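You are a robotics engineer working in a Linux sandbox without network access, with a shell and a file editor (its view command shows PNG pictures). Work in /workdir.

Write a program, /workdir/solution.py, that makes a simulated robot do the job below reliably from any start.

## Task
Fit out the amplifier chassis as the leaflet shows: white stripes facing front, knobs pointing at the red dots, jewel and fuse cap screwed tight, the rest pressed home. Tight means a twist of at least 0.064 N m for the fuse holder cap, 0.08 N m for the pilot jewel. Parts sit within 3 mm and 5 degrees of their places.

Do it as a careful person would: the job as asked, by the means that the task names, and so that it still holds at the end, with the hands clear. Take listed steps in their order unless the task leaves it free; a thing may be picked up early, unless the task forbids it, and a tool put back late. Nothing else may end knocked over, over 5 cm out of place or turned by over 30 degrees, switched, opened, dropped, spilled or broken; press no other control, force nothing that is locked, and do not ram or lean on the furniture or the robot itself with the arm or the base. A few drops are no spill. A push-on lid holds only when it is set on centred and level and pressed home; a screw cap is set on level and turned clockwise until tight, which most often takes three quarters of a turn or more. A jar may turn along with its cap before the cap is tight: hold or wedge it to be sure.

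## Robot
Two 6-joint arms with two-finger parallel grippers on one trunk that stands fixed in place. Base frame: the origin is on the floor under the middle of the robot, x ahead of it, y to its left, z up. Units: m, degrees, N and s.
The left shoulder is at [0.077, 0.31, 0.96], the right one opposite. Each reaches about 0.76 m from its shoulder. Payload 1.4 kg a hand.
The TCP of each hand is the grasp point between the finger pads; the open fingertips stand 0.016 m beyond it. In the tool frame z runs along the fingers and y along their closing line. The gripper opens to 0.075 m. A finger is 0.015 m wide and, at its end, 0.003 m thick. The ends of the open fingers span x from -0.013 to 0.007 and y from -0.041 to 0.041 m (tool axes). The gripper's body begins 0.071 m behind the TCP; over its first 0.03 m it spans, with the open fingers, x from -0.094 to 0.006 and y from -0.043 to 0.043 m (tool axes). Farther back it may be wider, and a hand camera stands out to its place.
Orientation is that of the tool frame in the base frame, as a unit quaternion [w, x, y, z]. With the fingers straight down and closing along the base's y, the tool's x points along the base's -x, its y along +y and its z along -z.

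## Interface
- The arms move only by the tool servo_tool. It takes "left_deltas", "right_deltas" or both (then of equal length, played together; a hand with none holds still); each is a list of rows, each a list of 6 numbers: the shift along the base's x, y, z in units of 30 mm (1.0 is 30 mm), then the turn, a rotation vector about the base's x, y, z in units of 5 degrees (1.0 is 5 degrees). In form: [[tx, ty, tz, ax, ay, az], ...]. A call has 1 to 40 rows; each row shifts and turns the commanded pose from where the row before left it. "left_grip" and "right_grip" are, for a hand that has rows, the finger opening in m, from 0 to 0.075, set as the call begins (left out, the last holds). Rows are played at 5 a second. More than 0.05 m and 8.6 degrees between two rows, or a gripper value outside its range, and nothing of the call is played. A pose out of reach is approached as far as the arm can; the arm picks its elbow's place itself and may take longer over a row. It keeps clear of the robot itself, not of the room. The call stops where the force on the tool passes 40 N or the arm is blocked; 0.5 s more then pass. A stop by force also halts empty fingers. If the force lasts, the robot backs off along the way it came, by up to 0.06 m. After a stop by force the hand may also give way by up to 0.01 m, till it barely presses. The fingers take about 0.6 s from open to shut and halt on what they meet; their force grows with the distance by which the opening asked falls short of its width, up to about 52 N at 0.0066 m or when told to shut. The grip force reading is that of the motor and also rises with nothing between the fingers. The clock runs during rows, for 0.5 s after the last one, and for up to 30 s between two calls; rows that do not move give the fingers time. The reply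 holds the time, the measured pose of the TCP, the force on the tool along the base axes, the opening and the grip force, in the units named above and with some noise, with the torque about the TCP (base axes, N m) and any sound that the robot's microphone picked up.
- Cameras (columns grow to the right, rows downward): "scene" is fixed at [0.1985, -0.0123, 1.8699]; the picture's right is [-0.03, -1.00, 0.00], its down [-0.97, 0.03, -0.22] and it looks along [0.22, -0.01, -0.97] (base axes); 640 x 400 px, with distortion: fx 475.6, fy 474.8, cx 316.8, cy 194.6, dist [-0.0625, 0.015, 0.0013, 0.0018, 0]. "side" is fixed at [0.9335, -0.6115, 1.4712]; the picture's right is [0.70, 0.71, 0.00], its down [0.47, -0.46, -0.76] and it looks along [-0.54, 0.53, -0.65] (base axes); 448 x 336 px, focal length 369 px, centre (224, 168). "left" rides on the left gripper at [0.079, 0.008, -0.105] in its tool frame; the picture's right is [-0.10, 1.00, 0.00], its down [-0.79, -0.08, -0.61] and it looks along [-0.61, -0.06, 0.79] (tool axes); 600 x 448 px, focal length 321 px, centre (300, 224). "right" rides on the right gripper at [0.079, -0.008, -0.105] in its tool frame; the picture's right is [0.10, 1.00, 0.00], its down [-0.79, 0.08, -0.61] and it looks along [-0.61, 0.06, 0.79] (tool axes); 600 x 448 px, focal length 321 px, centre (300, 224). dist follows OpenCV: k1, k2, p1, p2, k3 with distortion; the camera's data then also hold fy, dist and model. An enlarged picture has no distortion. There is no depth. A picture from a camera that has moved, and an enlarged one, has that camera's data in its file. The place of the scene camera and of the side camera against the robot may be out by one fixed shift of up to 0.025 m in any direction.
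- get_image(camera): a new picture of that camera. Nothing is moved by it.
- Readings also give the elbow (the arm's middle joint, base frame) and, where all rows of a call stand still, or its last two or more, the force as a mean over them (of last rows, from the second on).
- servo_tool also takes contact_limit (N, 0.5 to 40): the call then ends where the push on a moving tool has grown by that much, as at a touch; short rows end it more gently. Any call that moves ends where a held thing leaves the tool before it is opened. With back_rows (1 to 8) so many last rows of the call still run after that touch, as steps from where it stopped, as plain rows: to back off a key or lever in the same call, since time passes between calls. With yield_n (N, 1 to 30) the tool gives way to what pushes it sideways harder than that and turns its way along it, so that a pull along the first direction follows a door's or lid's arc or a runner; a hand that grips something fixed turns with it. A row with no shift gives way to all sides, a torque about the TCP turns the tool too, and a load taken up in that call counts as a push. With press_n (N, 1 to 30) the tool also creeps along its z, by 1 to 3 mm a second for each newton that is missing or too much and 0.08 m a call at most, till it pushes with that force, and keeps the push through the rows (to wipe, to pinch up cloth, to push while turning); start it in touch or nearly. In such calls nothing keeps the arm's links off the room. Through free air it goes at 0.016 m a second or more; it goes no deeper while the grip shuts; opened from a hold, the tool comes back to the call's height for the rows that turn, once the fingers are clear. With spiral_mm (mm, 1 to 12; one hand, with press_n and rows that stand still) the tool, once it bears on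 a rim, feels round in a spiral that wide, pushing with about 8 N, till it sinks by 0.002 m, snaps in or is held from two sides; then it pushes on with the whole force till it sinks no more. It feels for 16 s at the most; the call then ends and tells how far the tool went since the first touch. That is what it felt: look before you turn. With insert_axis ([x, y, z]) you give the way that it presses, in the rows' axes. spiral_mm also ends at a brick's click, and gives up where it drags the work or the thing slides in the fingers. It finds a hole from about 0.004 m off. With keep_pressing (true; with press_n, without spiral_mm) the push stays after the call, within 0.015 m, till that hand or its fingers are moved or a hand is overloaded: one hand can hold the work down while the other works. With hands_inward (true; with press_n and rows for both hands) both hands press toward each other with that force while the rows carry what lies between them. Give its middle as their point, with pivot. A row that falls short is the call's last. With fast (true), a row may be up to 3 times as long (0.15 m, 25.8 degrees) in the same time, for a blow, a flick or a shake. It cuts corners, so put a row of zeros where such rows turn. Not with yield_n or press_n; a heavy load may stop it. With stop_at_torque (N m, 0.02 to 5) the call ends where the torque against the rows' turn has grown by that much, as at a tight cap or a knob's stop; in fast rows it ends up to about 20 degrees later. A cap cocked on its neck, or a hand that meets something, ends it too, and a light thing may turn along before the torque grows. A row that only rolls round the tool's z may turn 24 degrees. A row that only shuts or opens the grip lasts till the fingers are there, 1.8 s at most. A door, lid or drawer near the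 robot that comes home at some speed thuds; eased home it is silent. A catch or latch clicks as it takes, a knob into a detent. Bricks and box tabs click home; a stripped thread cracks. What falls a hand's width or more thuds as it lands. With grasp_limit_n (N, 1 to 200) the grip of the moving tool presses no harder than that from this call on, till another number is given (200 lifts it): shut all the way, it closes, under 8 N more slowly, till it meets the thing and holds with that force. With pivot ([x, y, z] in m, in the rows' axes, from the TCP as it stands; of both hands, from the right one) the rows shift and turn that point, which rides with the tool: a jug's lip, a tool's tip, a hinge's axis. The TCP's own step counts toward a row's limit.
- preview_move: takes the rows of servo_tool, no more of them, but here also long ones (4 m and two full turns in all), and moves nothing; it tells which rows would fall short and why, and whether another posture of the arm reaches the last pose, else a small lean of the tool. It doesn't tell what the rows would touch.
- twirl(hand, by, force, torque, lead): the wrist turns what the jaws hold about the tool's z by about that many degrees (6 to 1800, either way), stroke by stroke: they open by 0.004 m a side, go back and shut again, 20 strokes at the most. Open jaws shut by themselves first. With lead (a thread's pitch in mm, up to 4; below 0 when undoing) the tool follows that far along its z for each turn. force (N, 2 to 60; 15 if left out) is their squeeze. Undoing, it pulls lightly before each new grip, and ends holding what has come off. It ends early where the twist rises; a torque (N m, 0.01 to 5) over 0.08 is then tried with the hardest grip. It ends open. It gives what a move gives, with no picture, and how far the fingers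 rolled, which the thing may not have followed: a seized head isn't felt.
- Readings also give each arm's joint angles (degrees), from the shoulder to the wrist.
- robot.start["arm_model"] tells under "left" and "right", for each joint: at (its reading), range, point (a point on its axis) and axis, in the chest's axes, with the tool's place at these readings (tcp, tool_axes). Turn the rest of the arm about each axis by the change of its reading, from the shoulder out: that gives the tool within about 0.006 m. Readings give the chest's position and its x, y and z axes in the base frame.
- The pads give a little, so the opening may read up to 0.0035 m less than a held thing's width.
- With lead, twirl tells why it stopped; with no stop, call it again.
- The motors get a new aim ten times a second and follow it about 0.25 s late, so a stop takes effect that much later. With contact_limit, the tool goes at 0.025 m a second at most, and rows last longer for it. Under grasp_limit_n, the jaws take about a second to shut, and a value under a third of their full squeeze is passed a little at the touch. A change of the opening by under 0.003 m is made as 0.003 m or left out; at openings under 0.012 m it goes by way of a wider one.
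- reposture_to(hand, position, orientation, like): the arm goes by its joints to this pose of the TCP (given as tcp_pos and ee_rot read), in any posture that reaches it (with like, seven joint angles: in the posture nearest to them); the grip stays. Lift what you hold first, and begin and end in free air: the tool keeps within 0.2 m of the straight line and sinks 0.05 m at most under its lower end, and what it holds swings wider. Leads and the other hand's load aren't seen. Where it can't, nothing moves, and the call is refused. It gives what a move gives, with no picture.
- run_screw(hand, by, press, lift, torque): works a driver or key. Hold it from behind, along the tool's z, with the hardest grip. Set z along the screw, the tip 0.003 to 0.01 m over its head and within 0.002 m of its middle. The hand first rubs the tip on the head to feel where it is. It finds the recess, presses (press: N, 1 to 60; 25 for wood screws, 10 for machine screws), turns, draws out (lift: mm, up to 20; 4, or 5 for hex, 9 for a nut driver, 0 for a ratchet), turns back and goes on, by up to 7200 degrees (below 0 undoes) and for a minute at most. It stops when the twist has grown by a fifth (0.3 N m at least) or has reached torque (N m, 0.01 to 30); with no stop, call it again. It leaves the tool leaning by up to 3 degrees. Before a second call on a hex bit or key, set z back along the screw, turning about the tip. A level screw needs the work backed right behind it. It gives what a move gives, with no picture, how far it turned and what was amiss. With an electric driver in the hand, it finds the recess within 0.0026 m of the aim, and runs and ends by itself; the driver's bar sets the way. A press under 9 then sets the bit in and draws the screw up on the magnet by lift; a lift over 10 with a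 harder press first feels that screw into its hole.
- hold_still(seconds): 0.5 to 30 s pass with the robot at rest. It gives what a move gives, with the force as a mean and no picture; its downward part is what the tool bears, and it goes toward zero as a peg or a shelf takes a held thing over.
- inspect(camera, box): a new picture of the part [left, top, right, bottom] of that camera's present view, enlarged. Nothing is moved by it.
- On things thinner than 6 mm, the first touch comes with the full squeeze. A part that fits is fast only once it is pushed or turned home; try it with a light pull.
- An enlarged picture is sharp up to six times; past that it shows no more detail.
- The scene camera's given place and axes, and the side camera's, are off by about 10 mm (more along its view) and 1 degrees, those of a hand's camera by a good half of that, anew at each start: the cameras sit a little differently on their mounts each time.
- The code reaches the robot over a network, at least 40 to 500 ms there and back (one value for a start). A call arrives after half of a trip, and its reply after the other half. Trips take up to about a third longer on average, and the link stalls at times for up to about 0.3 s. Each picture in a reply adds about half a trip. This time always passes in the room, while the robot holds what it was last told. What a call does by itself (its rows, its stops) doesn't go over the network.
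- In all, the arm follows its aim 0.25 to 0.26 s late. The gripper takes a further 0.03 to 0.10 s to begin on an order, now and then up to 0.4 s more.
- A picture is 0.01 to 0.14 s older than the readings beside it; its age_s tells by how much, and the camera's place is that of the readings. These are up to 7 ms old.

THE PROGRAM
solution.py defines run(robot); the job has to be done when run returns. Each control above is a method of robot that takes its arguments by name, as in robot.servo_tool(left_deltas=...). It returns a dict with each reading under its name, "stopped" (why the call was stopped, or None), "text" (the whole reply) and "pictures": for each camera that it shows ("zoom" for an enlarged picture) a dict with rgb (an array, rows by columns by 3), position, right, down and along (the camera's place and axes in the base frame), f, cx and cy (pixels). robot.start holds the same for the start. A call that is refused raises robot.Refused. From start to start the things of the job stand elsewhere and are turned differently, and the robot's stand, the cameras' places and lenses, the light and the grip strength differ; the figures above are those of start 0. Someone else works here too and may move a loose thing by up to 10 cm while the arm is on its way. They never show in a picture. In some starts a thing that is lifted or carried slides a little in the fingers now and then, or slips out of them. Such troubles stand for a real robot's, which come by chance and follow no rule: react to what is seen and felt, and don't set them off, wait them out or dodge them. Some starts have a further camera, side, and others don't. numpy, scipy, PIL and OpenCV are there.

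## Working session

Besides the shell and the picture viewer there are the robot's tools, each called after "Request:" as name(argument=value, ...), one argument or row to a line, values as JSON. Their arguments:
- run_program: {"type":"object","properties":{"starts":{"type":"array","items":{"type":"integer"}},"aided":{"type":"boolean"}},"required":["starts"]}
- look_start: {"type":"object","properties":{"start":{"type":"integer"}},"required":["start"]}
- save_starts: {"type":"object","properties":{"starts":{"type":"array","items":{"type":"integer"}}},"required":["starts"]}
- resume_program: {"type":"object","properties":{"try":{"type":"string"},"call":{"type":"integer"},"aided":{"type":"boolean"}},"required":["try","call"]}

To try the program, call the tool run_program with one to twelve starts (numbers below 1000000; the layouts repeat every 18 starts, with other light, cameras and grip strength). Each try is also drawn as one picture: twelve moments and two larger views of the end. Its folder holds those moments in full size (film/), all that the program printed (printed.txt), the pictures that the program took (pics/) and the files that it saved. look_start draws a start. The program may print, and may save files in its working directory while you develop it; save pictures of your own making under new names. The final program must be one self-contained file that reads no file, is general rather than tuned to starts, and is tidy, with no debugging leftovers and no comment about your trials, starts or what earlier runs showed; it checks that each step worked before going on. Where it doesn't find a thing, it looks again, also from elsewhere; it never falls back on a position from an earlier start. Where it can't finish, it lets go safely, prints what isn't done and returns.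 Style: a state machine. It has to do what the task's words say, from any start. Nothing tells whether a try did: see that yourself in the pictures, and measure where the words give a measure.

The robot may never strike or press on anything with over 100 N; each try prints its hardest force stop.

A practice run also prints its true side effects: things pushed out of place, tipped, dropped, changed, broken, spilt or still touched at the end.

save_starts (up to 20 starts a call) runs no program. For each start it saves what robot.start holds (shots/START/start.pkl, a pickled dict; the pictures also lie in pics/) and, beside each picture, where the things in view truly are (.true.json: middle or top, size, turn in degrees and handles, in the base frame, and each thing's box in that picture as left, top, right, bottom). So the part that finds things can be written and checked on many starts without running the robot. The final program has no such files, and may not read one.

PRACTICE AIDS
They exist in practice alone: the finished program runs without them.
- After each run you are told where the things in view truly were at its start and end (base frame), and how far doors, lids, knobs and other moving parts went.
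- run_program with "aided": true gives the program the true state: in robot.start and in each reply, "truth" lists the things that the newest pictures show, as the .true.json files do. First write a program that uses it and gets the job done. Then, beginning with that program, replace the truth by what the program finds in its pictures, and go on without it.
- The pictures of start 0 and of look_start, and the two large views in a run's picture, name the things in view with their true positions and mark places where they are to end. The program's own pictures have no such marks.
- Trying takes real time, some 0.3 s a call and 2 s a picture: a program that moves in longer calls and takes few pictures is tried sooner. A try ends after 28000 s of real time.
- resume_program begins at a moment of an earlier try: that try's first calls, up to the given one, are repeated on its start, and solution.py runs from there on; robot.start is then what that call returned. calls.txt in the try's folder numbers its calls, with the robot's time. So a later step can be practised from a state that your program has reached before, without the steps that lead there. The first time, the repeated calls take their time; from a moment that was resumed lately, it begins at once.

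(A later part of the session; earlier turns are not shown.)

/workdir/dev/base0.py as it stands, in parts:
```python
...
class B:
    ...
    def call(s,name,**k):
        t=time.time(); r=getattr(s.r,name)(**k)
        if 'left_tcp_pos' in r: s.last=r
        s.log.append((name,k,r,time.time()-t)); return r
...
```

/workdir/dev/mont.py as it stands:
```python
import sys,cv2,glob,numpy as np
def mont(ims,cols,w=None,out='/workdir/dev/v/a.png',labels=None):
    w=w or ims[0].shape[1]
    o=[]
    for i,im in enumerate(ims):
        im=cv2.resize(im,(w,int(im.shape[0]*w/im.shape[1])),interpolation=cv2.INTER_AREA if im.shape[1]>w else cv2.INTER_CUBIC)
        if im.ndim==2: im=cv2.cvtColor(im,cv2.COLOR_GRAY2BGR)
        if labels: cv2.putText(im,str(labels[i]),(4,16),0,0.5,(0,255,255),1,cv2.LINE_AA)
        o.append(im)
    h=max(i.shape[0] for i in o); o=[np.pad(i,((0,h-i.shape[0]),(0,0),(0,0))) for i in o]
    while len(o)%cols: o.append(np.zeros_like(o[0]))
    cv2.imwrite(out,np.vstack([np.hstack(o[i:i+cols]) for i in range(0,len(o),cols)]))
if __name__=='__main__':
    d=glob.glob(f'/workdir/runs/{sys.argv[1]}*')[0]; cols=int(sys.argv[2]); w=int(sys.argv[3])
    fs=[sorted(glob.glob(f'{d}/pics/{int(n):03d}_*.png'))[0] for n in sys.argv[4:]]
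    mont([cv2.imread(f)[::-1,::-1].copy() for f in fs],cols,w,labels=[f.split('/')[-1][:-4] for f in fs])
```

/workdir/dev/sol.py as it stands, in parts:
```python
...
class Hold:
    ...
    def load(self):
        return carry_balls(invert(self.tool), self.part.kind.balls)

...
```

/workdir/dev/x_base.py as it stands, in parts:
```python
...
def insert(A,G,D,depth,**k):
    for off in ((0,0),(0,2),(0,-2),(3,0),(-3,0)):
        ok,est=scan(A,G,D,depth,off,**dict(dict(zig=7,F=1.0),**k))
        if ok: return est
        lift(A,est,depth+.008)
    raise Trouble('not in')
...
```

```bash
cd /workdir; cat src/58_hold.py | grep -v '#DEV'
```

```text
# ---------------------------------------------------------------------------------------------
# Handling a part
# ---------------------------------------------------------------------------------------------

STANDOFF = .05
LIFT = .035
HOVER = .021
SCREW_GRIP, SCREW_TORQUE = 30, .11
# A search for a hole: a spiral, wider along the arm, where its joints stick more, and the offsets for each attempt.
SPIRAL = MM * np.linspace((2, 1), (5.5, 4.5), 30) * np.sin(np.arange(30)[:, None] * np.pi / 3 + (np.pi / 2, 0))
SPIRAL = np.pad(SPIRAL, [(2, 2), (0, 0)])
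OFFSETS = .45 * MM * np.sqrt(np.arange(18))[:, None] * np.sin(np.arange(18)[:, None] * 2.4 + (np.pi / 2, 0))
OFFSETS = OFFSETS.reshape(3, 6, 2).swapaxes(0, 1)


@dataclass
class Hold:
    """An arm and the pose of its tool in the frame of a part, which is that wide between the fingers."""
    arm: Arm
    part: Part
    tool: np.ndarray
    width: float
    slack: np.ndarray = 0.0

    @property
    def pose(self):
        """Where the part is while the arm holds it so."""
        return self.arm.tool @ invert(self.tool)

    @property
    def load(self):
        return carry_balls(invert(self.tool), self.part.kind.balls)

    @property
    def slant(self):
        """The angle between the fingers and the part's axis."""
        return np.arccos(np.clip(-self.tool[2, 2], -1, 1))

    @property
    def loaded(self):
        """Whether the fingers are shut on anything."""
        return self.arm.opening == 0 and self.arm.width > min(self.width / 3, 4 * MM)

    @property
    def gripping(self):
        """Whether they are shut on something of the right width."""
        return self.loaded and -4 * MM < self.arm.width - self.width < 3 * MM

    def centre(self):
        """Takes the part to lie midway between the fingers."""
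        inner = invert(self.tool)
        axis, middle = inner[:3, 2], carry(inner, (POINTER_MIDDLE * (self.part.kind is KNOB), 0, 0))
        self.tool = invert(advance(inner, np.r_[0, -middle[1], 0, np.cross(axis, unit(axis * (1, 0, 1)))]))

    def angles(self, poses):
        """The motor angles that hold the part at these poses."""
        return self.arm.model.motor_angles(poses @ self.tool)

    def opening(self, pose, solids):
        """The opening that leaves the fingers as much room from the part at a pose as from what is round it."""
        margins = np.array([12, 10, 8, 6, 4.5, 3]) * MM
        room = clearance(carry_balls(pose @ self.tool, finger_balls(self.width + margins)), solids)
        return min(self.width + margins[np.argmax(np.minimum(room, margins / 2))], .075)

    def close_in(self, pose, force=200):
        """Brings the open fingers round the part at a pose and shuts them."""
        tool = pose @ self.tool
        self.part.failures.append(tool)
        if self.part.kind is FUSE and not upright(pose):
            tool = shift(z=-2.5 * MM) @ tool  # so thin a part is taken with the fingertips on the ground
        self.arm.approach(tool, tool[:3, 2], (.036, .023, .011, 0))
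        if self.arm.settle(tool) < 4 * MM:
            self.arm.grip(0, force)
        if not self.gripping:
            raise Trouble("the fingers missed the part")
        self.part.failures.pop()

    def lift(self, height):
        """Raises the hand; tells whether the part came along."""
        start = self.arm.tool
        self.arm.glide(shift(z=height) @ start)
        return self.arm.tool[2, 3] > start[2, 3] + 8 * MM and self.loaded

    def carry_to(self, pose, solids):
        """Takes the part to a pose, if possible along a low arch, from which it would not fall far."""
        arm, goal, along = self.arm, self.angles(pose), np.linspace(0, 1, 13)[:, None]
        poses = arm.model.tool(arm.q + along * (goal - arm.q)) @ invert(self.tool)
        middles = self.part.kind.middle(poses)
        straighten = middles[0] + along * (middles[-1] - middles[0]) - middles
        bulges = [np.sqrt(4 * along * (1 - along)) * (x, 0, z) for z in np.arange(.015, .14, .02) for x in (0, -.05, .05, -.1)]
        arm.move(goal, solids, self.load, preferred=[self.angles(shift(*(straighten + bulge).T) @ poses)[1:-1] for bulge in bulges])

    def let_go(self, solids):
        """Opens the fingers and draws them back; if the arm springs aside, they are first centred on the part again."""
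        arm, held = self.arm, self.arm.tool
        if arm.opening == 0:
            self.width = max(self.width, arm.width + MM)
        arm.grip(max(self.opening(self.pose, solids), arm.opening))
        arm.settle(arm.tool @ shift(y=(invert(arm.tool) @ held)[1, 3]), 1.5 * MM)
        arm.glide(arm.tool @ shift(z=-STANDOFF), .09)

    def bear(self, poses, forces, **options):
        """Leads the part through poses while it bears with these forces on whatever it meets."""
        rows = zip(self.angles(poses), np.broadcast_to(forces, (len(poses), 3)), poses[:, :3, 3])
        aims = [q + self.slack + self.arm.give(q, force, point) for q, force, point in rows]
        self.arm.play(self.arm.steps_through(aims), **options)

    def axes(self, pose):
        """Level directions at a pose: away from the arm's base, and across that."""
        out = unit((pose - self.arm.model.base)[:3, 3] * (1, 1, 0))
        return out, np.cross(UP, out)

    def feel(self, rim, offsets):
        """Rubs the part lightly on the rim of a hole, in a spiral round each offset in turn, till it drops."""
        self.slack = self.arm.approach(rim @ self.tool, -UP, (.013, .007, .0035))
        for offset in offsets:
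            places = (offset + SPIRAL) @ np.array(self.axes(rim))
            self.bear(shift(*places.T) @ rim, np.outer(np.minimum(np.arange(len(places)) * .75, 1.5), -UP))
            off = gap(rim, self.pose)
            if off[2] < -2.5 * MM or length(off[:2]) > 4 * MM:
                break

    def sink(self, seat):
        """Wriggles the part down toward its seat, bearing harder where it sticks."""
        across = self.axes(seat)[1]
        for force in (1.5, 4, 8):
            last = np.inf
            while MM < (height := self.pose[2, 3] - seat[2, 3]) < last - .5 * MM:
                last, step = height, np.clip(height / 6, MM, 3 * MM)
                places = (self.pose[:3, 3] + seat[:3, 3] + UP * height) / 2 - np.outer([1, 2, 3], UP * step)
                self.bear(frame(seat[:3, :3], places), np.outer([.4, -.4, 0], across) - UP * force)
            if np.isfinite(last):
                self.bear(np.array([self.pose] * 2), 0)  # the arm bends under the push, and reads too low till that ends

    def swing(self, pose, start, end, force=0.0, **options):
        """Turns the hand about the axis of the part at a pose, from one angle to another, bearing down on it."""
        turns = np.linspace(start, end, int(abs(end - start) / (8 * DEG)) + 2)[1:]
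        self.bear(pose @ turn(2, turns), -UP * force, **options)

    def twist(self, angle):
        """Turns the part in its socket by just that angle."""
        pose, start, end = self.part.pose, 0, angle
        for _ in range(3):
            if abs(end - start) > .6 * DEG:
                self.swing(pose, start, end, 1)
                start, end = end, end + wrap(heading(pose) + angle - heading(self.pose))
        self.part.pose = pose @ turn(2, angle)

    def resists(self, pose, stroke):
        """Turns the part on till its twist rises; tells whether it did so at once."""
        try:
            self.swing(pose, 0, stroke, 2, stop_at_torque=SCREW_TORQUE)
        except Stopped as stop:
            return "torque" in str(stop) and abs(wrap(heading(self.pose) - heading(pose))) < 25 * DEG
        return False

    def press(self, forces=(16, 21, 26, 31, 36, 41)):
        """Pushes the part down, harder each time; tells whether it snapped in."""
        q, foot, snaps = self.arm.q, self.pose[:3, 3], self.arm.snaps
        for force in forces:
            try:
                self.arm.shove(q, force, foot)
            except Stopped:
                break
            if self.arm.snaps > snaps:
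                break
        return self.arm.snaps > snaps

    def stays_put(self):
        """Whether the part stands a light pull; it is set back down in any case."""
        pose, self.slack = self.pose, 0.0
        self.bear(np.array([pose] * 3), UP * 4)
        rise = self.pose[2, 3] - pose[2, 3]
        self.bear(np.array([pose] * 3), -UP * 2)
        return rise < 3 * MM and self.gripping
```

```bash
cd /workdir; ls runs/054_start189/pics | grep png | awk -F_ '$1>=596 && $1<=700' | tr '\n' ' '; python3 dev/mont.py 054_start189 4 380 606 607 608 625 626 640 641 652 660 664 665 669
```

```text
602_zoom.png 603_zoom.png 604_zoom.png 616_zoom.png 617_zoom.png 639_zoom.png 640_zoom.png 641_zoom.png 642_zoom.png 643_zoom.png 644_zoom.png 646_zoom.png 656_zoom.png 657_zoom.png 658_zoom.png 675_zoom.png 676_zoom.png 690_zoom.png 691_zoom.png 697_zoom.png 698_zoom.png 699_zoom.png 700_zoom.png Traceback (most recent call last):
  File "/workdir/dev/mont.py", line 15, in <module>
    fs=[sorted(glob.glob(f'{d}/pics/{int(n):03d}_*.png'))[0] for n in sys.argv[4:]]
        ~~~~~~~~~~~~~~~~~~~~~~~~~~~~~~~~~~~~~~~~~~~~~~~~~^^^
IndexError: list index out of range
```

```bash
cd /workdir; cat > dev/fin.py <<'E'
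"""pictures of a final-build run by call number: fin.py run cols width call..."""
import sys,glob,json,cv2,numpy as np
sys.path.insert(0,'/workdir/dev')
from mont import mont
def table(run):
    d=glob.glob(f'/workdir/runs/{run}*')[0]
    calls=[l.split() for l in open(d+'/calls.txt')]
    ins=[(int(c[0]),float(c[1])) for c in calls if c[3]=='inspect']
    fs=sorted(glob.glob(d+'/pics/*_zoom.png'),key=lambda f:int(f.split('/')[-1].split('_')[0]))
    return d,{n:(t,f) for (n,t),f in zip(ins,fs)},len(ins),len(fs)
if __name__=='__main__':
    d,T,a,b=table(sys.argv[1]); print(a,b)
    ns=[int(n) for n in sys.argv[4:]]
    ims=[]
    for n in ns:
        j=json.load(open(T[n][1][:-4]+'.json')); im=cv2.imread(T[n][1])
        if j['down'][2]>0 or (abs(j['down'][2])<.35 and j['down'][0]>0): im=im[::-1,::-1].copy()
        ims.append(im)
    mont(ims,int(sys.argv[2]),int(sys.argv[3]),labels=[f'{n} t={T[n][0]:.0f}' for n in ns])
E
cat runs/054_start189/pics/602_zoom.json | head -c 900; echo; python3 dev/fin.py 054_start189 4 380 606 607 608 625 626 640 641 652 660 664 665 669
```

```text
{"position": [0.5634, 0.2818, 0.9616], "right": [0.9275, 0.0014, 0.3739], "down": [-0.3724, 0.0958, 0.9231], "along": [-0.0347, -0.9954, 0.0895], "f": 617.5, "cx": 577.1, "cy": 430.9, "age_s": 0.094}
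324 324
```

View /workdir/dev/v/a.png

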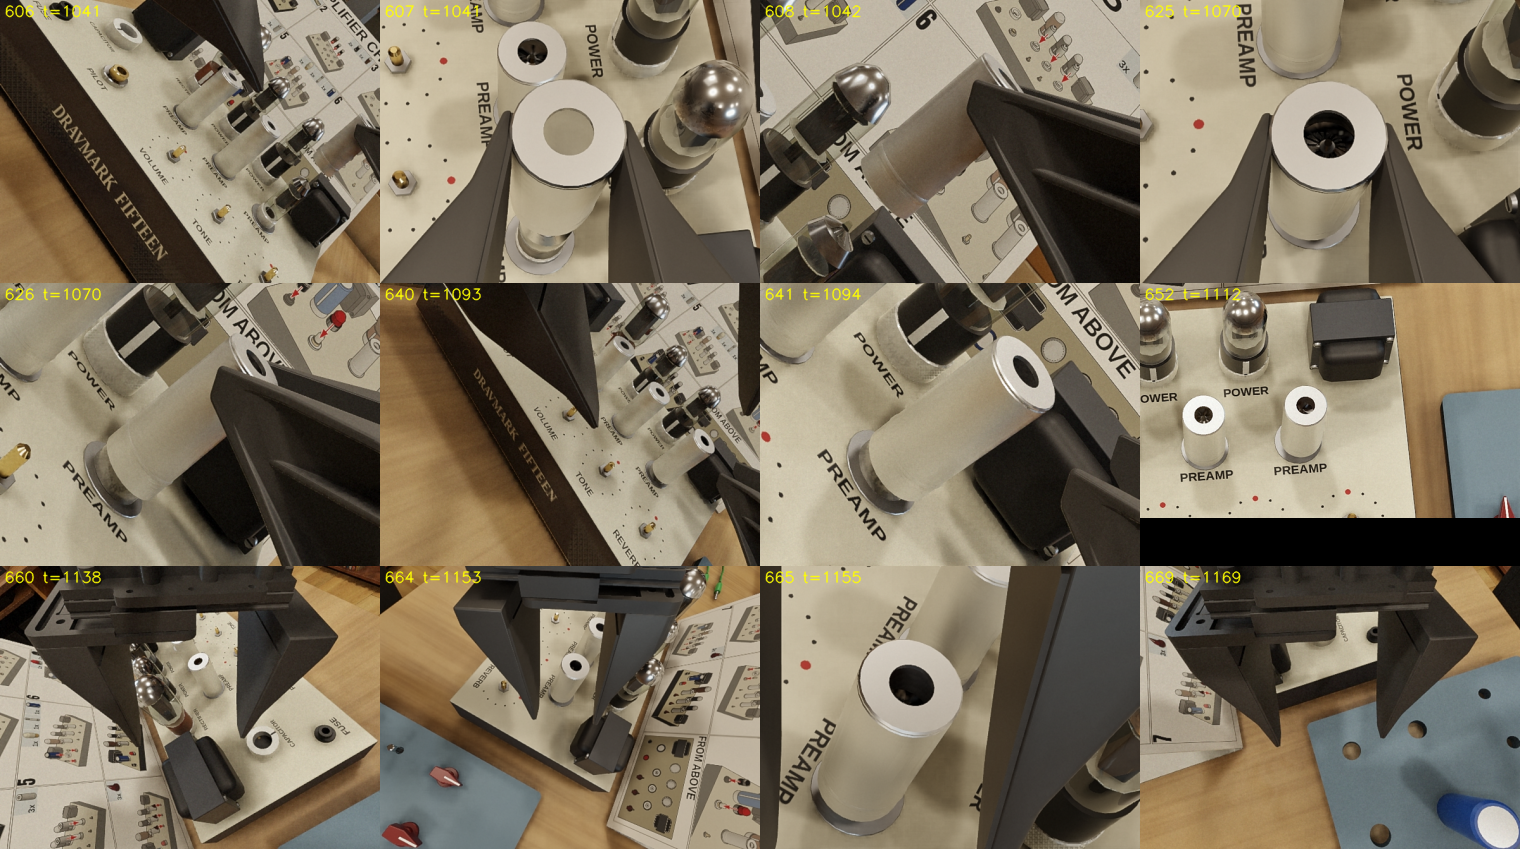

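```bash
cd /workdir; grep -v '#DEV' src/55_bench.py
```

```text
# ---------------------------------------------------------------------------------------------
# The bench: where everything is
# ---------------------------------------------------------------------------------------------

# Where a part's foot is when it stands in a hole of the left or the right tray, in that tray's frame.
TRAY_HOLES = {
    RECTIFIER: [(0, x, y, 5) for x in (94, 14) for y in (-45, 45)],
    POWER: [(0, x, y, 5) for x in (94, 14) for y in (-45, 45)],
    CAPACITOR: [(0, x, y, 6) for x in (94, 14) for y in (-45, 45)],
    PREAMP: [(0, -75.5, y, 10) for y in (-60, 0, 60)],
    FUSE: [(1, -25.4, 60, 5)],
    BULB: [(1, -25.4, -20, 7)],
}
COUNTS = {CAPACITOR: 1, RECTIFIER: 1, POWER: 2, SHIELD: 3, JEWEL: 1, KNOB: 3, CAP: 1, PREAMP: 3, BULB: 1, FUSE: 1}


@dataclass(eq=False)
class Part:
    """One part, with the close pictures that show it where it is and the tool poses that failed to take it.

    It has no pose while it is carried or lost.
    """
    kind: Kind
    pose: np.ndarray = None
    taken_from: np.ndarray = None
    pictures: list = field(default_factory=list)
    failures: list = field(default_factory=list)

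    @property
    def handled(self):
        return self.taken_from is not None

    @property
    def solids(self):
        return [] if self.pose is None else self.kind.solids(self.pose)

    def moved(self, pose):
        self.pose, self.pictures = pose, []


@dataclass(eq=False)
class Socket:
    """Where a part goes, and how high its foot is on the rim, surely inside, free to be let go, and home.

    It is `fast` once the part has snapped in or has been screwed tight, and `done` once that has been checked.
    `screwed` is how far the part has been screwed in, and `angle` how far it was last seen turned from its place.
    """
    kind: Kind
    x: float
    y: float
    rim: float
    inside: float
    free: float
    home: float
    part: Part = None
    fast: bool = False
    done: bool = False
    screwed: float = 0.0
    angle: float = 0.0

    def pose(self, height):
        return shift(self.x, self.y, height)

    def holds(self, pose):
        """Whether a part at that pose is in the socket."""
        return upright(pose) and pose[2, 3] < self.inside and np.hypot(*pose[:2, 3] - (self.x, self.y)) < 3 * MM

    def take(self, part, pose):
        self.part, self.screwed, part.failures = part, 0.0, []
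        part.moved(self.pose(self.home + MM) @ turn(2, heading(pose)))


def leaflet():
    """The sockets in the order of the leaflet."""
    steps = [
        (RECTIFIER, OCTAL_SOCKETS[:1], 12.5, 8, 2, 1),
        (POWER, OCTAL_SOCKETS[1:3], 12.5, 8, 2, 1),
        (PREAMP, NOVAL_SOCKETS, 9, 6, 3, 2),
        (SHIELD, NOVAL_SOCKETS, 56, 30, 3, 1),
        (BULB, [PILOT], 10, 6, 2, 1),
        (FUSE, [FUSE_HOLDER], 10, 3, -4, -12),
        (CAPACITOR, OCTAL_SOCKETS[3:], 12.5, 9, 2, 1),
        (JEWEL, [PILOT], 10, 7.8, 7, 4),
        (CAP, [FUSE_HOLDER], 10, 7.8, 7, 4),
        (KNOB, SHAFTS, 13.5, 9, 4, 3),
    ]
    return [Socket(kind, *MM * np.array([*place, *heights])) for kind, places, *heights in steps for place in places]


def plausible(match):
    """Whether a match is good enough to tell that a part is there."""
    return match.share > .3 and match.edges > .08 and match.edges + .3 * match.colours > .2


def sharp(match):
    """Whether a match is good enough to place a part that is known to be there."""
    return match.share > .15 and match.edges > .11


class Bench:
    def __init__(self):
        self.trays = [shift(-.097, .305 * side, TABLE) for side in SIDES.values()]
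        self.parts = [Part(kind) for kind, count in COUNTS.items() for _ in range(count)]
        self.sockets = leaflet()
        self.clutter = []
        self.ghosts = []  # kinds and poses of parts that a closer look did not bear out
        self.mistaken = False  # whether there is a new one of these
        self.first = None  # the first picture from above
        self.changed = None  # where the latest one differs from that, or shows nothing

    def loose(self, kind=None):
        """The parts, or those of one kind, that are in no socket."""
        seated = [socket.part for socket in self.sockets]
        return [part for part in self.parts if part not in seated and kind in (None, part.kind)]

    def lost(self, kind=None):
        """Those of them that have no pose; first the ones that have been in a hand."""
        return sorted((part for part in self.loose(kind) if part.pose is None), key=lambda part: not part.handled)

    @property
    def floors(self):
        return [Solid.box((-137.5, -92.5, 0), (137.5, 92.5, 16), tray) for tray in self.trays] + [PLATE]

    def part_solids(self, but=None):
        return [solid for part in self.parts if part is not but for solid in part.solids]

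    def solids(self, but=None):
        """Everything but one part."""
        return CHASSIS + self.floors[:2] + self.clutter + self.part_solids(but)

    def reframe(self, motion):
        """Takes what is not on the chassis over into another frame."""
        self.trays, self.ghosts = [motion @ tray for tray in self.trays], []
        for part in self.loose():
            part.moved(None if part.pose is None else motion @ part.pose)

    def find_trays(self, picture):
        spread = np.diag([.005, .005, 0, 0, 0, .015])[[0, 1, 5]]
        for index, tray in enumerate(self.trays):
            matches = [fit(TRAY_KIND, tray, reach * spread, [picture], CHASSIS, colour=30, rounds=6) for reach in (1, 3, 10)]
            match = max(matches, key=lambda match: match.score)
            if match.edges > .22:
                self.trays[index] = match.pose

    def bare(self, picture):
        """A mask of where the picture shows the table, the trays or the top plate, if not a part still sought."""
        view = picture.view
        mask = np.zeros(picture.shown.shape, np.float32)
        view.paint(mask, TABLE_TOP.top(), 1)
        for floor in self.floors:
            view.paint(mask, floor.corners(1.5 * MM), 0)
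            view.paint(mask, floor.top(), 1)
        labels = [Solid.box((-137, -52, 16), (-118, 52, 16), tray) for tray in self.trays]
        sheets = [LEAFLET.moved(shift(y=y)) for y in (-.035, .035)]
        for solid in FITTINGS + sheets + labels + self.part_solids():
            view.paint(mask, solid.corners(MM), 0)
        for *centre, radius in picture.balls:
            if view.depth(centre) > .05:
                cv2.circle(mask, view.project(centre).astype(int), int((radius + 8 * MM) * view.focal / view.depth(centre)), 0, -1)
        return mask * picture.shown

    def find_clutter(self, picture):
        """Notes whatever else lies on the table, such as the plugs of the test leads, as low boxes."""
        mask = ((picture.ground < .2) & (self.bare(picture) > 0)).astype(np.uint8)
        for floor in self.floors:
            picture.view.paint(mask, floor.corners(8 * MM), 0)
        mask = cv2.morphologyEx(mask, cv2.MORPH_OPEN, np.ones((9, 9), np.uint8))
        self.clutter = []
        for outline in cv2.findContours(mask, cv2.RETR_EXTERNAL, cv2.CHAIN_APPROX_SIMPLE)[0]:
            points = picture.view.on_level(outline[:, 0], TABLE + 5 * MM)[:, :2]
            middle, size, angle = cv2.minAreaRect(points.astype(np.float32))
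            if min(size) < .02:
                self.clutter.append(Solid(shift(*middle, TABLE) @ turn(2, angle * DEG), np.r_[np.array(size) / 2, 9 * MM]))

    def search(self, part, picture, mask=1, hints=()):
        """The best match for a part whose pose is not known: in the picture, where a mask is set, or at a hinted pose."""
        kind, solids, mask = part.kind, self.solids(), self.bare(picture) * mask
        guesses = (guess for guess in candidates(kind, picture, mask, self.floors) if self.possible(part, guess))
        options = [fit_resting(kind, guess, [picture], solids, self.floors) for guess in (*hints, *islice(guesses, 5))]
        options = list(filter(plausible, options))
        for tray, *place in TRAY_HOLES.get(kind, ()):
            hole = self.trays[tray] @ shift(*MM * np.array(place))
            match = judge(kind, hole, [picture], solids, blur=MM)
            if match.share > .3 and match.colours > (-.4 if kind is FUSE else -.1):
                match = fit(kind, hole, freedom(kind, hole, .5 * MM, 0), [picture], solids, rounds=2)
                if sharp(match) if kind is FUSE else plausible(match):  # a fuse has little colour of its own
                    match.score += .03
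                    options = [other for other in options if length(other.pose[:2, 3] - hole[:2, 3]) > .015] + [match]
        return max((match for match in options if self.possible(part, match.pose)), key=lambda match: match.score, default=None)

    def possible(self, part, pose):
        """Whether a part has room to rest at a pose, and what has been seen so far leaves it open that it does."""
        kind, middle = part.kind, part.kind.middle(pose)
        core = carry_balls(pose, kind.balls * (1, 1, 1, .3))
        unsteady = middle[0] < TABLE_TOP.bounds()[0][0] or .88 < abs(pose[2, 2]) < .99
        if unsteady or clearance(core, FITTINGS + self.part_solids()) <= 0:
            return False
        if any(other is kind and upright(ghost) == upright(pose) and length(kind.middle(ghost) - middle) < kind.radius
               for other, ghost in self.ghosts):
            return False
        if not part.handled or length(kind.middle(part.taken_from) - middle) < kind.length / 2:
            return True
        first, middle = self.first, middle[None]
        unchanged = first.read(1 - self.changed, middle[None]).any()
        return not unchanged or hidden(middle, first.view.eye, self.solids(), first.balls).any()

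    def update(self, picture):
        """Forgets the loose parts that the picture does not show where they were, and seeks all that are lost.

        After one part has been mistaken, it also reconsiders those that have not been seen from close up.
        """
        self.first = self.first or picture
        changes = cv2.GaussianBlur(picture.colours - self.first.colours, (0, 0), 1.5) * (1, 2, 2)
        self.changed = cv2.dilate(np.uint8((length(changes) > .17) | (picture.shown == 0)), np.ones((15, 15), np.uint8))
        hints = {part: [part.pose] for part in self.loose() if part.pose is not None}
        for part in hints:
            match = judge(part.kind, part.pose, [picture], self.solids(part), blur=MM)
            if match.share > .5 and (not plausible(match) or (self.mistaken and not part.pictures)):
                part.moved(None)
        self.mistaken = False
        for part in self.lost():
            match = self.search(part, picture, self.changed, hints.get(part, ())) if part in hints or part.handled else None
            match = match or self.search(part, picture)
            part.moved(match and match.pose)

    def doubt(self, part):
        """Takes it that a part is not where it seemed to be."""
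        self.ghosts.append((part.kind, part.pose))
        self.mistaken = True
        part.moved(None)

    def refit(self, part, pictures):
        """The match of a loose part near its pose, be it in a hole, on a socket or resting on a floor."""
        kind, pose, solids = part.kind, part.pose, self.solids(part)
        if upright(pose) and abs(lowered(kind, pose, self.floors)[2, 3] - pose[2, 3]) > 3 * MM:
            return fit(kind, pose, freedom(kind, pose, 1.5 * MM, 0), pictures, solids)
        return fit_resting(kind, pose, pictures, solids, self.floors)

    def places(self):
        """A grid of points where a loose part could lie."""
        points = np.stack(np.meshgrid(np.arange(-.26, .16, .02), np.arange(-.56, .57, .02), 0), -1).reshape(-1, 3)
        points[:, 2] = level(points, self.floors) + .012
        points = points[(points[:, 0] < .125) | (np.abs(points[:, 1]) > .2)]
        return points[clearance(np.c_[points, np.zeros(len(points))][:, None], FITTINGS) > 5 * MM]
```

```bash
cd /workdir; grep -v '#DEV' src/40_parts.py
```

```text
# ---------------------------------------------------------------------------------------------
# The parts: what they look like. A part's frame has its origin in the middle of its foot and z
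# along its axis; its stripe faces -x, and a knob points along x.
# ---------------------------------------------------------------------------------------------

# Colours against that of the top plate, as logarithms: brightness, red over green and green over
# blue, each with its spread; last, the share of the pixels that show the surroundings instead.
MATERIALS = {
    "table": ((-.27, .15, .25), (.11, .04, .05), 0),
    "shaded table": ((-.55, .19, .32), (.22, .05, .06), 0),
    "tray": ((-.35, -.16, -.16), (.11, .04, .035), .1),
    "shaded tray": ((-.6, -.18, -.16), (.2, .04, .04), 0),
    "plate": ((-.1, 0, .01), (.18, .025, .03), 0),
    "red plug": ((-.67, .97, .06), (.22, .17, .06), 0),
    "black": ((-1.45, -.02, -.02), (.35, .1, .1), .1),
    "brown": ((-.9, .46, .28), (.35, .11, .13), .1),
    "blue": ((-.9, -.45, -.56), (.3, .14, .15), .1),
    "red": ((-.95, 1.2, -.07), (.3, .35, .07), .1),
    "wine": ((-1.15, .72, -.04), (.35, .2, .07), .1),
    "glossy wine": ((-.7, .45, -.04), (.55, .35, .07), .2),
    "white": ((-.03, 0, -.04), (.2, .035, .04), .1),
    "silver": ((-.1, -.01, -.04), (.3, .06, .08), .3),
    "chrome": ((-.7, .06, .05), (.5, .1, .14), .4),
    "anode": ((-.95, .03, .02), (.35, .05, .06), .15),
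    "glass": ((-1, .08, .12), (.35, .1, .14), .4),
}
GROUND = {"table": .3, "shaded table": .2, "tray": .2, "shaded tray": .15}
NAMES = list(MATERIALS)
CIRCLE = np.exp(2j * np.pi * np.arange(32) / 32)


def polygon(half, step=3.0):
    """Points round a polygon, as complex numbers, from the corners of its left half."""
    corners = [complex(x, y) for x, y in half] + [complex(x, -y) for x, y in reversed(half)]
    return np.concatenate([np.linspace(a, b, int(np.ceil(abs(b - a) / step)), endpoint=False)
                           for a, b in zip(corners, corners[1:] + corners[:1])])


def loft(*rows, section=CIRCLE, step=3.0):
    """Faces and edges of a body; each row (height, radius, material) in millimetres ends one band.

    A face is its middle, its normal times its area, and its material. An edge is its middle, its
    span, the normals on its two sides, whether it always shows, and its material.
    """
    rings, materials, seams = [(rows[0][0], 0)], [], []
    for z, radius, material in [*rows, (rows[-1][0], 0, rows[-1][2])]:
        count = int(np.ceil(np.hypot(z - rings[-1][0], radius - rings[-1][1]) / step))
        rings += list(np.linspace(rings[-1], (z, radius), count + 1)[1:])
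        materials += [NAMES.index(material.rstrip("|"))] * count
        seams += [material] * count
    heights, radii = np.array(rings).T[..., None]
    here = MM * np.stack(np.broadcast_arrays(radii * section.real, radii * section.imag, heights), -1)
    beside = np.roll(here, -1, 1)
    areas = np.cross(beside[1:] - here[:-1], here[1:] - beside[:-1]) / 2
    normals = unit(areas)
    materials = np.broadcast_to(np.array(materials)[:, None, None], areas.shape[:2] + (1,))
    faces = np.concatenate([(here[1:] + here[:-1] + beside[1:] + beside[:-1]) / 4, areas, materials], -1)
    edges = []
    seams = (np.array(seams[1:]) != np.array(seams[:-1]))[:, None, None]
    for start, end, one, other, seam, material in [
            (here[:-1], here[1:], normals, np.roll(normals, 1, 1), False, materials),
            (here[1:-1], beside[1:-1], normals[1:], normals[:-1], seams, materials[1:])]:
        sharp = seam | ((one * other).sum(-1, keepdims=True) < .8)
        edges.append(np.concatenate([(start + end) / 2, end - start, one, other, sharp, material], -1).reshape(-1, 14))
    edges = np.vstack(edges)
    return faces.reshape(-1, 7), edges[edges[:, 13] != NAMES.index("anode")]


def disc(z, radius):
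    """A thin mica disc in a tube: only its rim shows."""
    return np.zeros((0, 7)), loft((z, radius, "white"), (z + .1, 0, "white"), step=99)[1]


class Kind:
    """A kind of part, in millimetres.

    `bodies` are what it looks like, `bulk` and `opaque` cylinders (foot, top, radius) that it fills and
    that can't be seen through, `mark` its most telling material and where that is, and `holds` the
    heights at which it can be gripped, with its width there.
    """

    def __init__(self, name, bodies, bulk, opaque, mark, holds):
        self.name, self.mark, self.holds = name, mark, MM * np.array(holds)
        self.faces, self.edges = (np.vstack(arrays) for arrays in zip(*bodies))
        self.length, self.radius = MM * bulk[-1][1], MM * max(radius for *_, radius in bulk)
        self.bulk, self.opaque = ([Solid.cylinder(np.eye(4), MM * radius, MM * foot, MM * top) for foot, top, radius in rows]
                                  for rows in (bulk, opaque))
        self.profile = MM * np.array([(z, radius) for foot, top, radius in bulk
                                      for z in np.linspace(foot, top, 2 + int(top - foot) // 4)])

    def solids(self, pose):
        return [solid.moved(pose) for solid in self.bulk]

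    @property
    def balls(self):
        """Balls that fill the part."""
        heights = np.linspace(.6 * self.radius, self.length - .6 * self.radius, 1 + int(self.length / self.radius))
        return np.array([(0, 0, z, 1.15 * self.radius) for z in heights])

    def middle(self, pose):
        return carry(pose, (0, 0, self.length / 2))

    def flipped(self, pose):
        return pose @ shift(z=self.length) @ turn(1, np.pi)


RECTIFIER = Kind("rectifier tube", [
    loft((0, 4.2, "black"), (11, 4.2, "black"), (11, 15.8, "brown"), (33, 15.8, "brown"), (33, 14.3, "brown"),
         (47, 18.4, "glass"), (93, 18.4, "glass"), (102.5, 15, "chrome"), (107.5, 8, "chrome"), (109, 0, "chrome")),
    loft((46, 8, "anode"), (88, 8, "anode")), disc(45, 15.5), disc(89.3, 15.5),
], [(0, 11, 4.2), (11, 43, 16), (43, 99, 18.5), (99, 109, 13)], [(11, 33, 15.8), (46, 88, 7), (93, 102, 15)], ("brown", 22),
    [(22, 31.6), (58, 36.8), (70, 36.8), (83, 36.8)])
POWER = Kind("power tube", [
    loft((0, 4.2, "black"), (11, 4.2, "black"), (11, 15.8, "black"), (33, 15.8, "black"), (33, 14.2, "black"),
         (73.5, 14.2, "glass"), (83.5, 11.5, "chrome"), (88, 6, "chrome"), (89, 0, "chrome")),
    loft((46, 6.5, "anode"), (69, 6.5, "anode")), disc(45, 12), disc(69.7, 12),
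], [(0, 11, 4.2), (11, 33, 16), (33, 80, 14.3), (80, 89, 10)], [(11, 33, 15.8), (46, 69, 6), (73.5, 83, 12)], ("black", 22),
    [(23, 31.6), (48, 28.4), (57, 28.4), (66, 28.4)])
PREAMP = Kind("preamp tube", [
    loft((7, 8.5, "glass"), (9, 10.3, "glass"), (45, 10.3, "glass"), (51, 8, "chrome"), (54.3, 1.5, "chrome"),
         (57, 1.2, "glass")),
    loft((19.5, 4.8, "anode"), (37.5, 4.8, "anode")), disc(18.7, 8.5), disc(38.3, 8.5),
], [(0, 7, 4), (7, 50, 10.4), (50, 57, 4)], [(19.5, 37.5, 4.5), (45, 51, 8.5)], ("anode", 28.5),
    [(20, 20.6), (29, 20.6), (38, 20.6)])
SHIELD = Kind("tube shield", [
    loft((.2, 12, "anode"), (0, 13.4, "silver"), (8, 13.4, "silver"), (11, 13.4, "silver|"), (60.5, 13.4, "silver"),
         (62, 13.2, "silver|"), (62, 5, "silver"), (62, 0, "chrome")),
], [(0, 62, 13.5)], [(0, 62, 13.4)], ("silver", 31), [(12, 26.8), (26, 26.8), (40, 26.8), (52, 26.8)])
CAPACITOR = Kind("can capacitor", [
    loft((0, 4.2, "black"), (10, 4.2, "black"), (10, 17.4, "blue"), (77.8, 17.4, "blue"), (80, 15.7, "blue"),
         (80, 13.5, "blue"), (80, 0, "white")),
], [(0, 10, 4.2), (10, 80, 17.5)], [(10, 79, 17.2)], ("blue", 45), [(36, 34.8), (52, 34.8), (68, 34.8)])
BULB = Kind("pilot bulb", [
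    loft((0, 4.5, "chrome"), (9, 4.5, "chrome"), (9, 6, "white"), (20, 6, "white"), (24, 4.4, "white"), (26, 1.5, "white")),
], [(0, 9, 4.5), (9, 26, 6)], [(9, 22, 5.5)], ("white", 18), [(15, 12), (17.5, 12), (20, 12)])
FUSE = Kind("mains fuse", [
    loft((0, 3.1, "chrome"), (6, 3.1, "chrome"), (26.5, 3.1, "glass"), (32, 3.1, "chrome")),
], [(0, 32, 3.1)], [(26, 32, 3)], ("chrome", 29), [(16, 6.2), (23, 6.2), (26.5, 6.2), (29.5, 6.2)])
CAP = Kind("fuse holder cap", [
    loft((0, 9.7, "black"), (18.7, 9.7, "black"), (20, 8.6, "black")),
], [(0, 20, 9.5)], [(0, 19, 9.3)], ("black", 10), [(10, 19), (14, 19)])
JEWEL = Kind("pilot jewel", [
    loft((.2, 9, "black"), (0, 11.8, "chrome"), (12, 11.8, "chrome"), (12, 10.3, "chrome"), (24, 10.3, "red"),
         (29.5, 7.7, "red"), (31.5, 4, "red"), (32, 0, "red")),
], [(0, 12, 12), (12, 32, 10.3)], [(0, 12, 11.8), (12, 26, 9.5)], ("red", 21), [(8, 23.6), (11, 23.6), (20, 20.6)])
KNOB = Kind("pointer knob", [
    loft((0, 3, "black"), (0, 10.5, "wine"), (4, 10.5, "wine"), (4, 7, "wine"), (10.5, 7, "wine")),
    loft((5, 1, "wine"), (17.4, 1, "wine"), (17.4, 0, "glossy wine"), section=polygon([(18.7, .8), (0, 5.9), (-13.8, 4.7)])),
    loft((17.6, 1, "white"), (17.7, 1, "white"), section=polygon([(18.7, .85), (1, .85)])),
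], [(0, 6.5, 10.5), (6.5, 18, 7)], [(0, 4, 10.5), (4, 10, 6.5), (10, 17, 4)], ("wine", 11), [(12, 14), (14, 14), (16, 14)])
TRAY_KIND = Kind("tray", [loft((15.9, 1, "tray"), (16, 1, "tray"), section=polygon([(137.5, 92.5), (-137.5, 92.5)], 8), step=.1)],
                 [(0, 16, 1)], [], ("tray", 16), [])

KNOB.bulk.append(Solid.box((-13.8, -5, 5), (18.7, 5, 17.6)))  # its pointer

# The heights between which a part's white stripe runs, and how far that is from its axis.
STRIPES = {RECTIFIER: (15, 30, 16.4), POWER: (15, 30, 16.4), CAPACITOR: (18, 68, 18)}
STRIPE_WIDTH = 4 * MM
THREADED = (CAP, JEWEL)
KEYED = (*STRIPES, KNOB)
SMALL = (BULB, FUSE, CAP, JEWEL, KNOB)
# The length of a knob's pointer, and how far its middle is from the axis.
POINTER_LENGTH, POINTER_MIDDLE = 33 * MM, 2.45 * MM
# How a knob can rest: on either side, on its foot, on its head, on its tail, or on its tail and its skirt.
KNOB_STANCES = np.concatenate([turn(0, np.array([108, -108, 0, 180]) * DEG), turn(1, np.array([-90, -56]) * DEG)])
```

```bash
cd /workdir; awk '$2>560 && $2<1250' runs/054_start185/calls.txt | awk '{printf "%s:%d%s ", $1,$2,($4=="inspect"?"i":($4=="servo_tool"?"":"R"))}' | fold -w 220
```

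```text
352:573i 353:578 354:578i 355:583 356:584R 357:584i 358:585i 359:585i 360:585i 361:586i 362:586i 363:586i 364:615i 365:619 366:619i 367:624 368:625R 369:625i 370:625i 371:626i 372:626i 373:626i 374:627i 375:627i 376:658 
377:659i 378:664 379:665R 380:671 381:671i 382:678 383:679R 384:684 385:685i 386:691 387:691R 388:697 389:697i 390:698i 391:704 392:705i 393:707 394:708 395:709 396:711 397:712 398:713 399:716 400:717 401:718 402:719 403
:720 404:722 405:723 406:724 407:728 408:729R 409:729i 410:730i 411:730i 412:730i 413:731i 414:731i 415:731i 416:739i 417:745 418:745i 419:751 420:752R 421:758 422:759i 423:766 424:767R 425:772 426:772i 427:778 428:779R 
429:785 430:785i 431:792 432:793R 433:800 434:800i 435:808 436:809R 437:814 438:815i 439:816i 440:822 441:823R 442:829 443:829i 444:831i 445:837 446:838R 447:842 448:842i 449:844i 450:849 451:850R 452:856 453:857i 454:85
8 455:860 456:861 457:862 458:863 459:865 460:869 461:874 462:874i 463:874i 464:875i 465:876 466:877 467:879 468:883 469:884R 470:885 471:890 472:891 473:892 474:893 475:894 476:895 477:897 478:898 479:904 480:905R 481:9
05i 482:906i 483:906i 484:906i 485:907i 486:907i 487:907i 488:930i 489:937 490:937i 491:939 492:940 493:941 494:943 495:944 496:945 497:946 498:947 499:952 500:957 501:957i 502:958i 503:958i 504:960 505:961 506:962 507:9
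67 508:968R 509:970 510:974 511:975 512:976 513:977 514:978 515:980 516:981 517:982 518:989 519:990R 520:990i 521:990i 522:990i 523:991i 524:991i 525:991i 526:992i 527:994i 528:1001 529:1001i 530:1003 531:1004 532:1005 5
33:1007 534:1008 535:1009 536:1014 537:1019 538:1020i 539:1020i 540:1021i 541:1022 542:1023 543:1024 544:1026 545:1033 546:1033i 547:1034i 548:1036 549:1038 550:1040 551:1041 552:1046 553:1047R 554:1053 555:1053R 556:105
4i 557:1054i 558:1054i 559:1055i 560:1055i 561:1055i 562:1056i 563:1062 564:1062i 565:1065 566:1066 567:1067 568:1068 569:1069 570:1071 571:1077 572:1082 573:1082i 574:1083i 575:1083i 576:1085 577:1086 578:1087 579:1088 
580:1096 581:1096i 582:1097i 583:1099 584:1101 585:1102 586:1109 587:1110R 588:1115 589:1116R 590:1117i 591:1117i 592:1117i 593:1118i 594:1118i 595:1118i 596:1119i 597:1126 598:1127i 599:1133 600:1134R 601:1138 602:1138i
 603:1144 604:1145R 605:1151 606:1152i 607:1153i 608:1158 609:1158i 610:1163 611:1164R 612:1164i 613:1165i 614:1165i 615:1165i 616:1165i 617:1166i 618:1166i 619:1188i 620:1194 621:1194i 622:1201 623:1202R 624:1208 625:12
09 626:1211 627:1212 628:1213 629:1214 630:1215 631:1218 632:1219 633:1225 634:1226R 635:1226i 636:1227i 637:1227i 638:1227i 639:1228i 640:1228i 641:1228i 642:1231i 643:1238 644:1238i 645:1245 646:1246R 
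```

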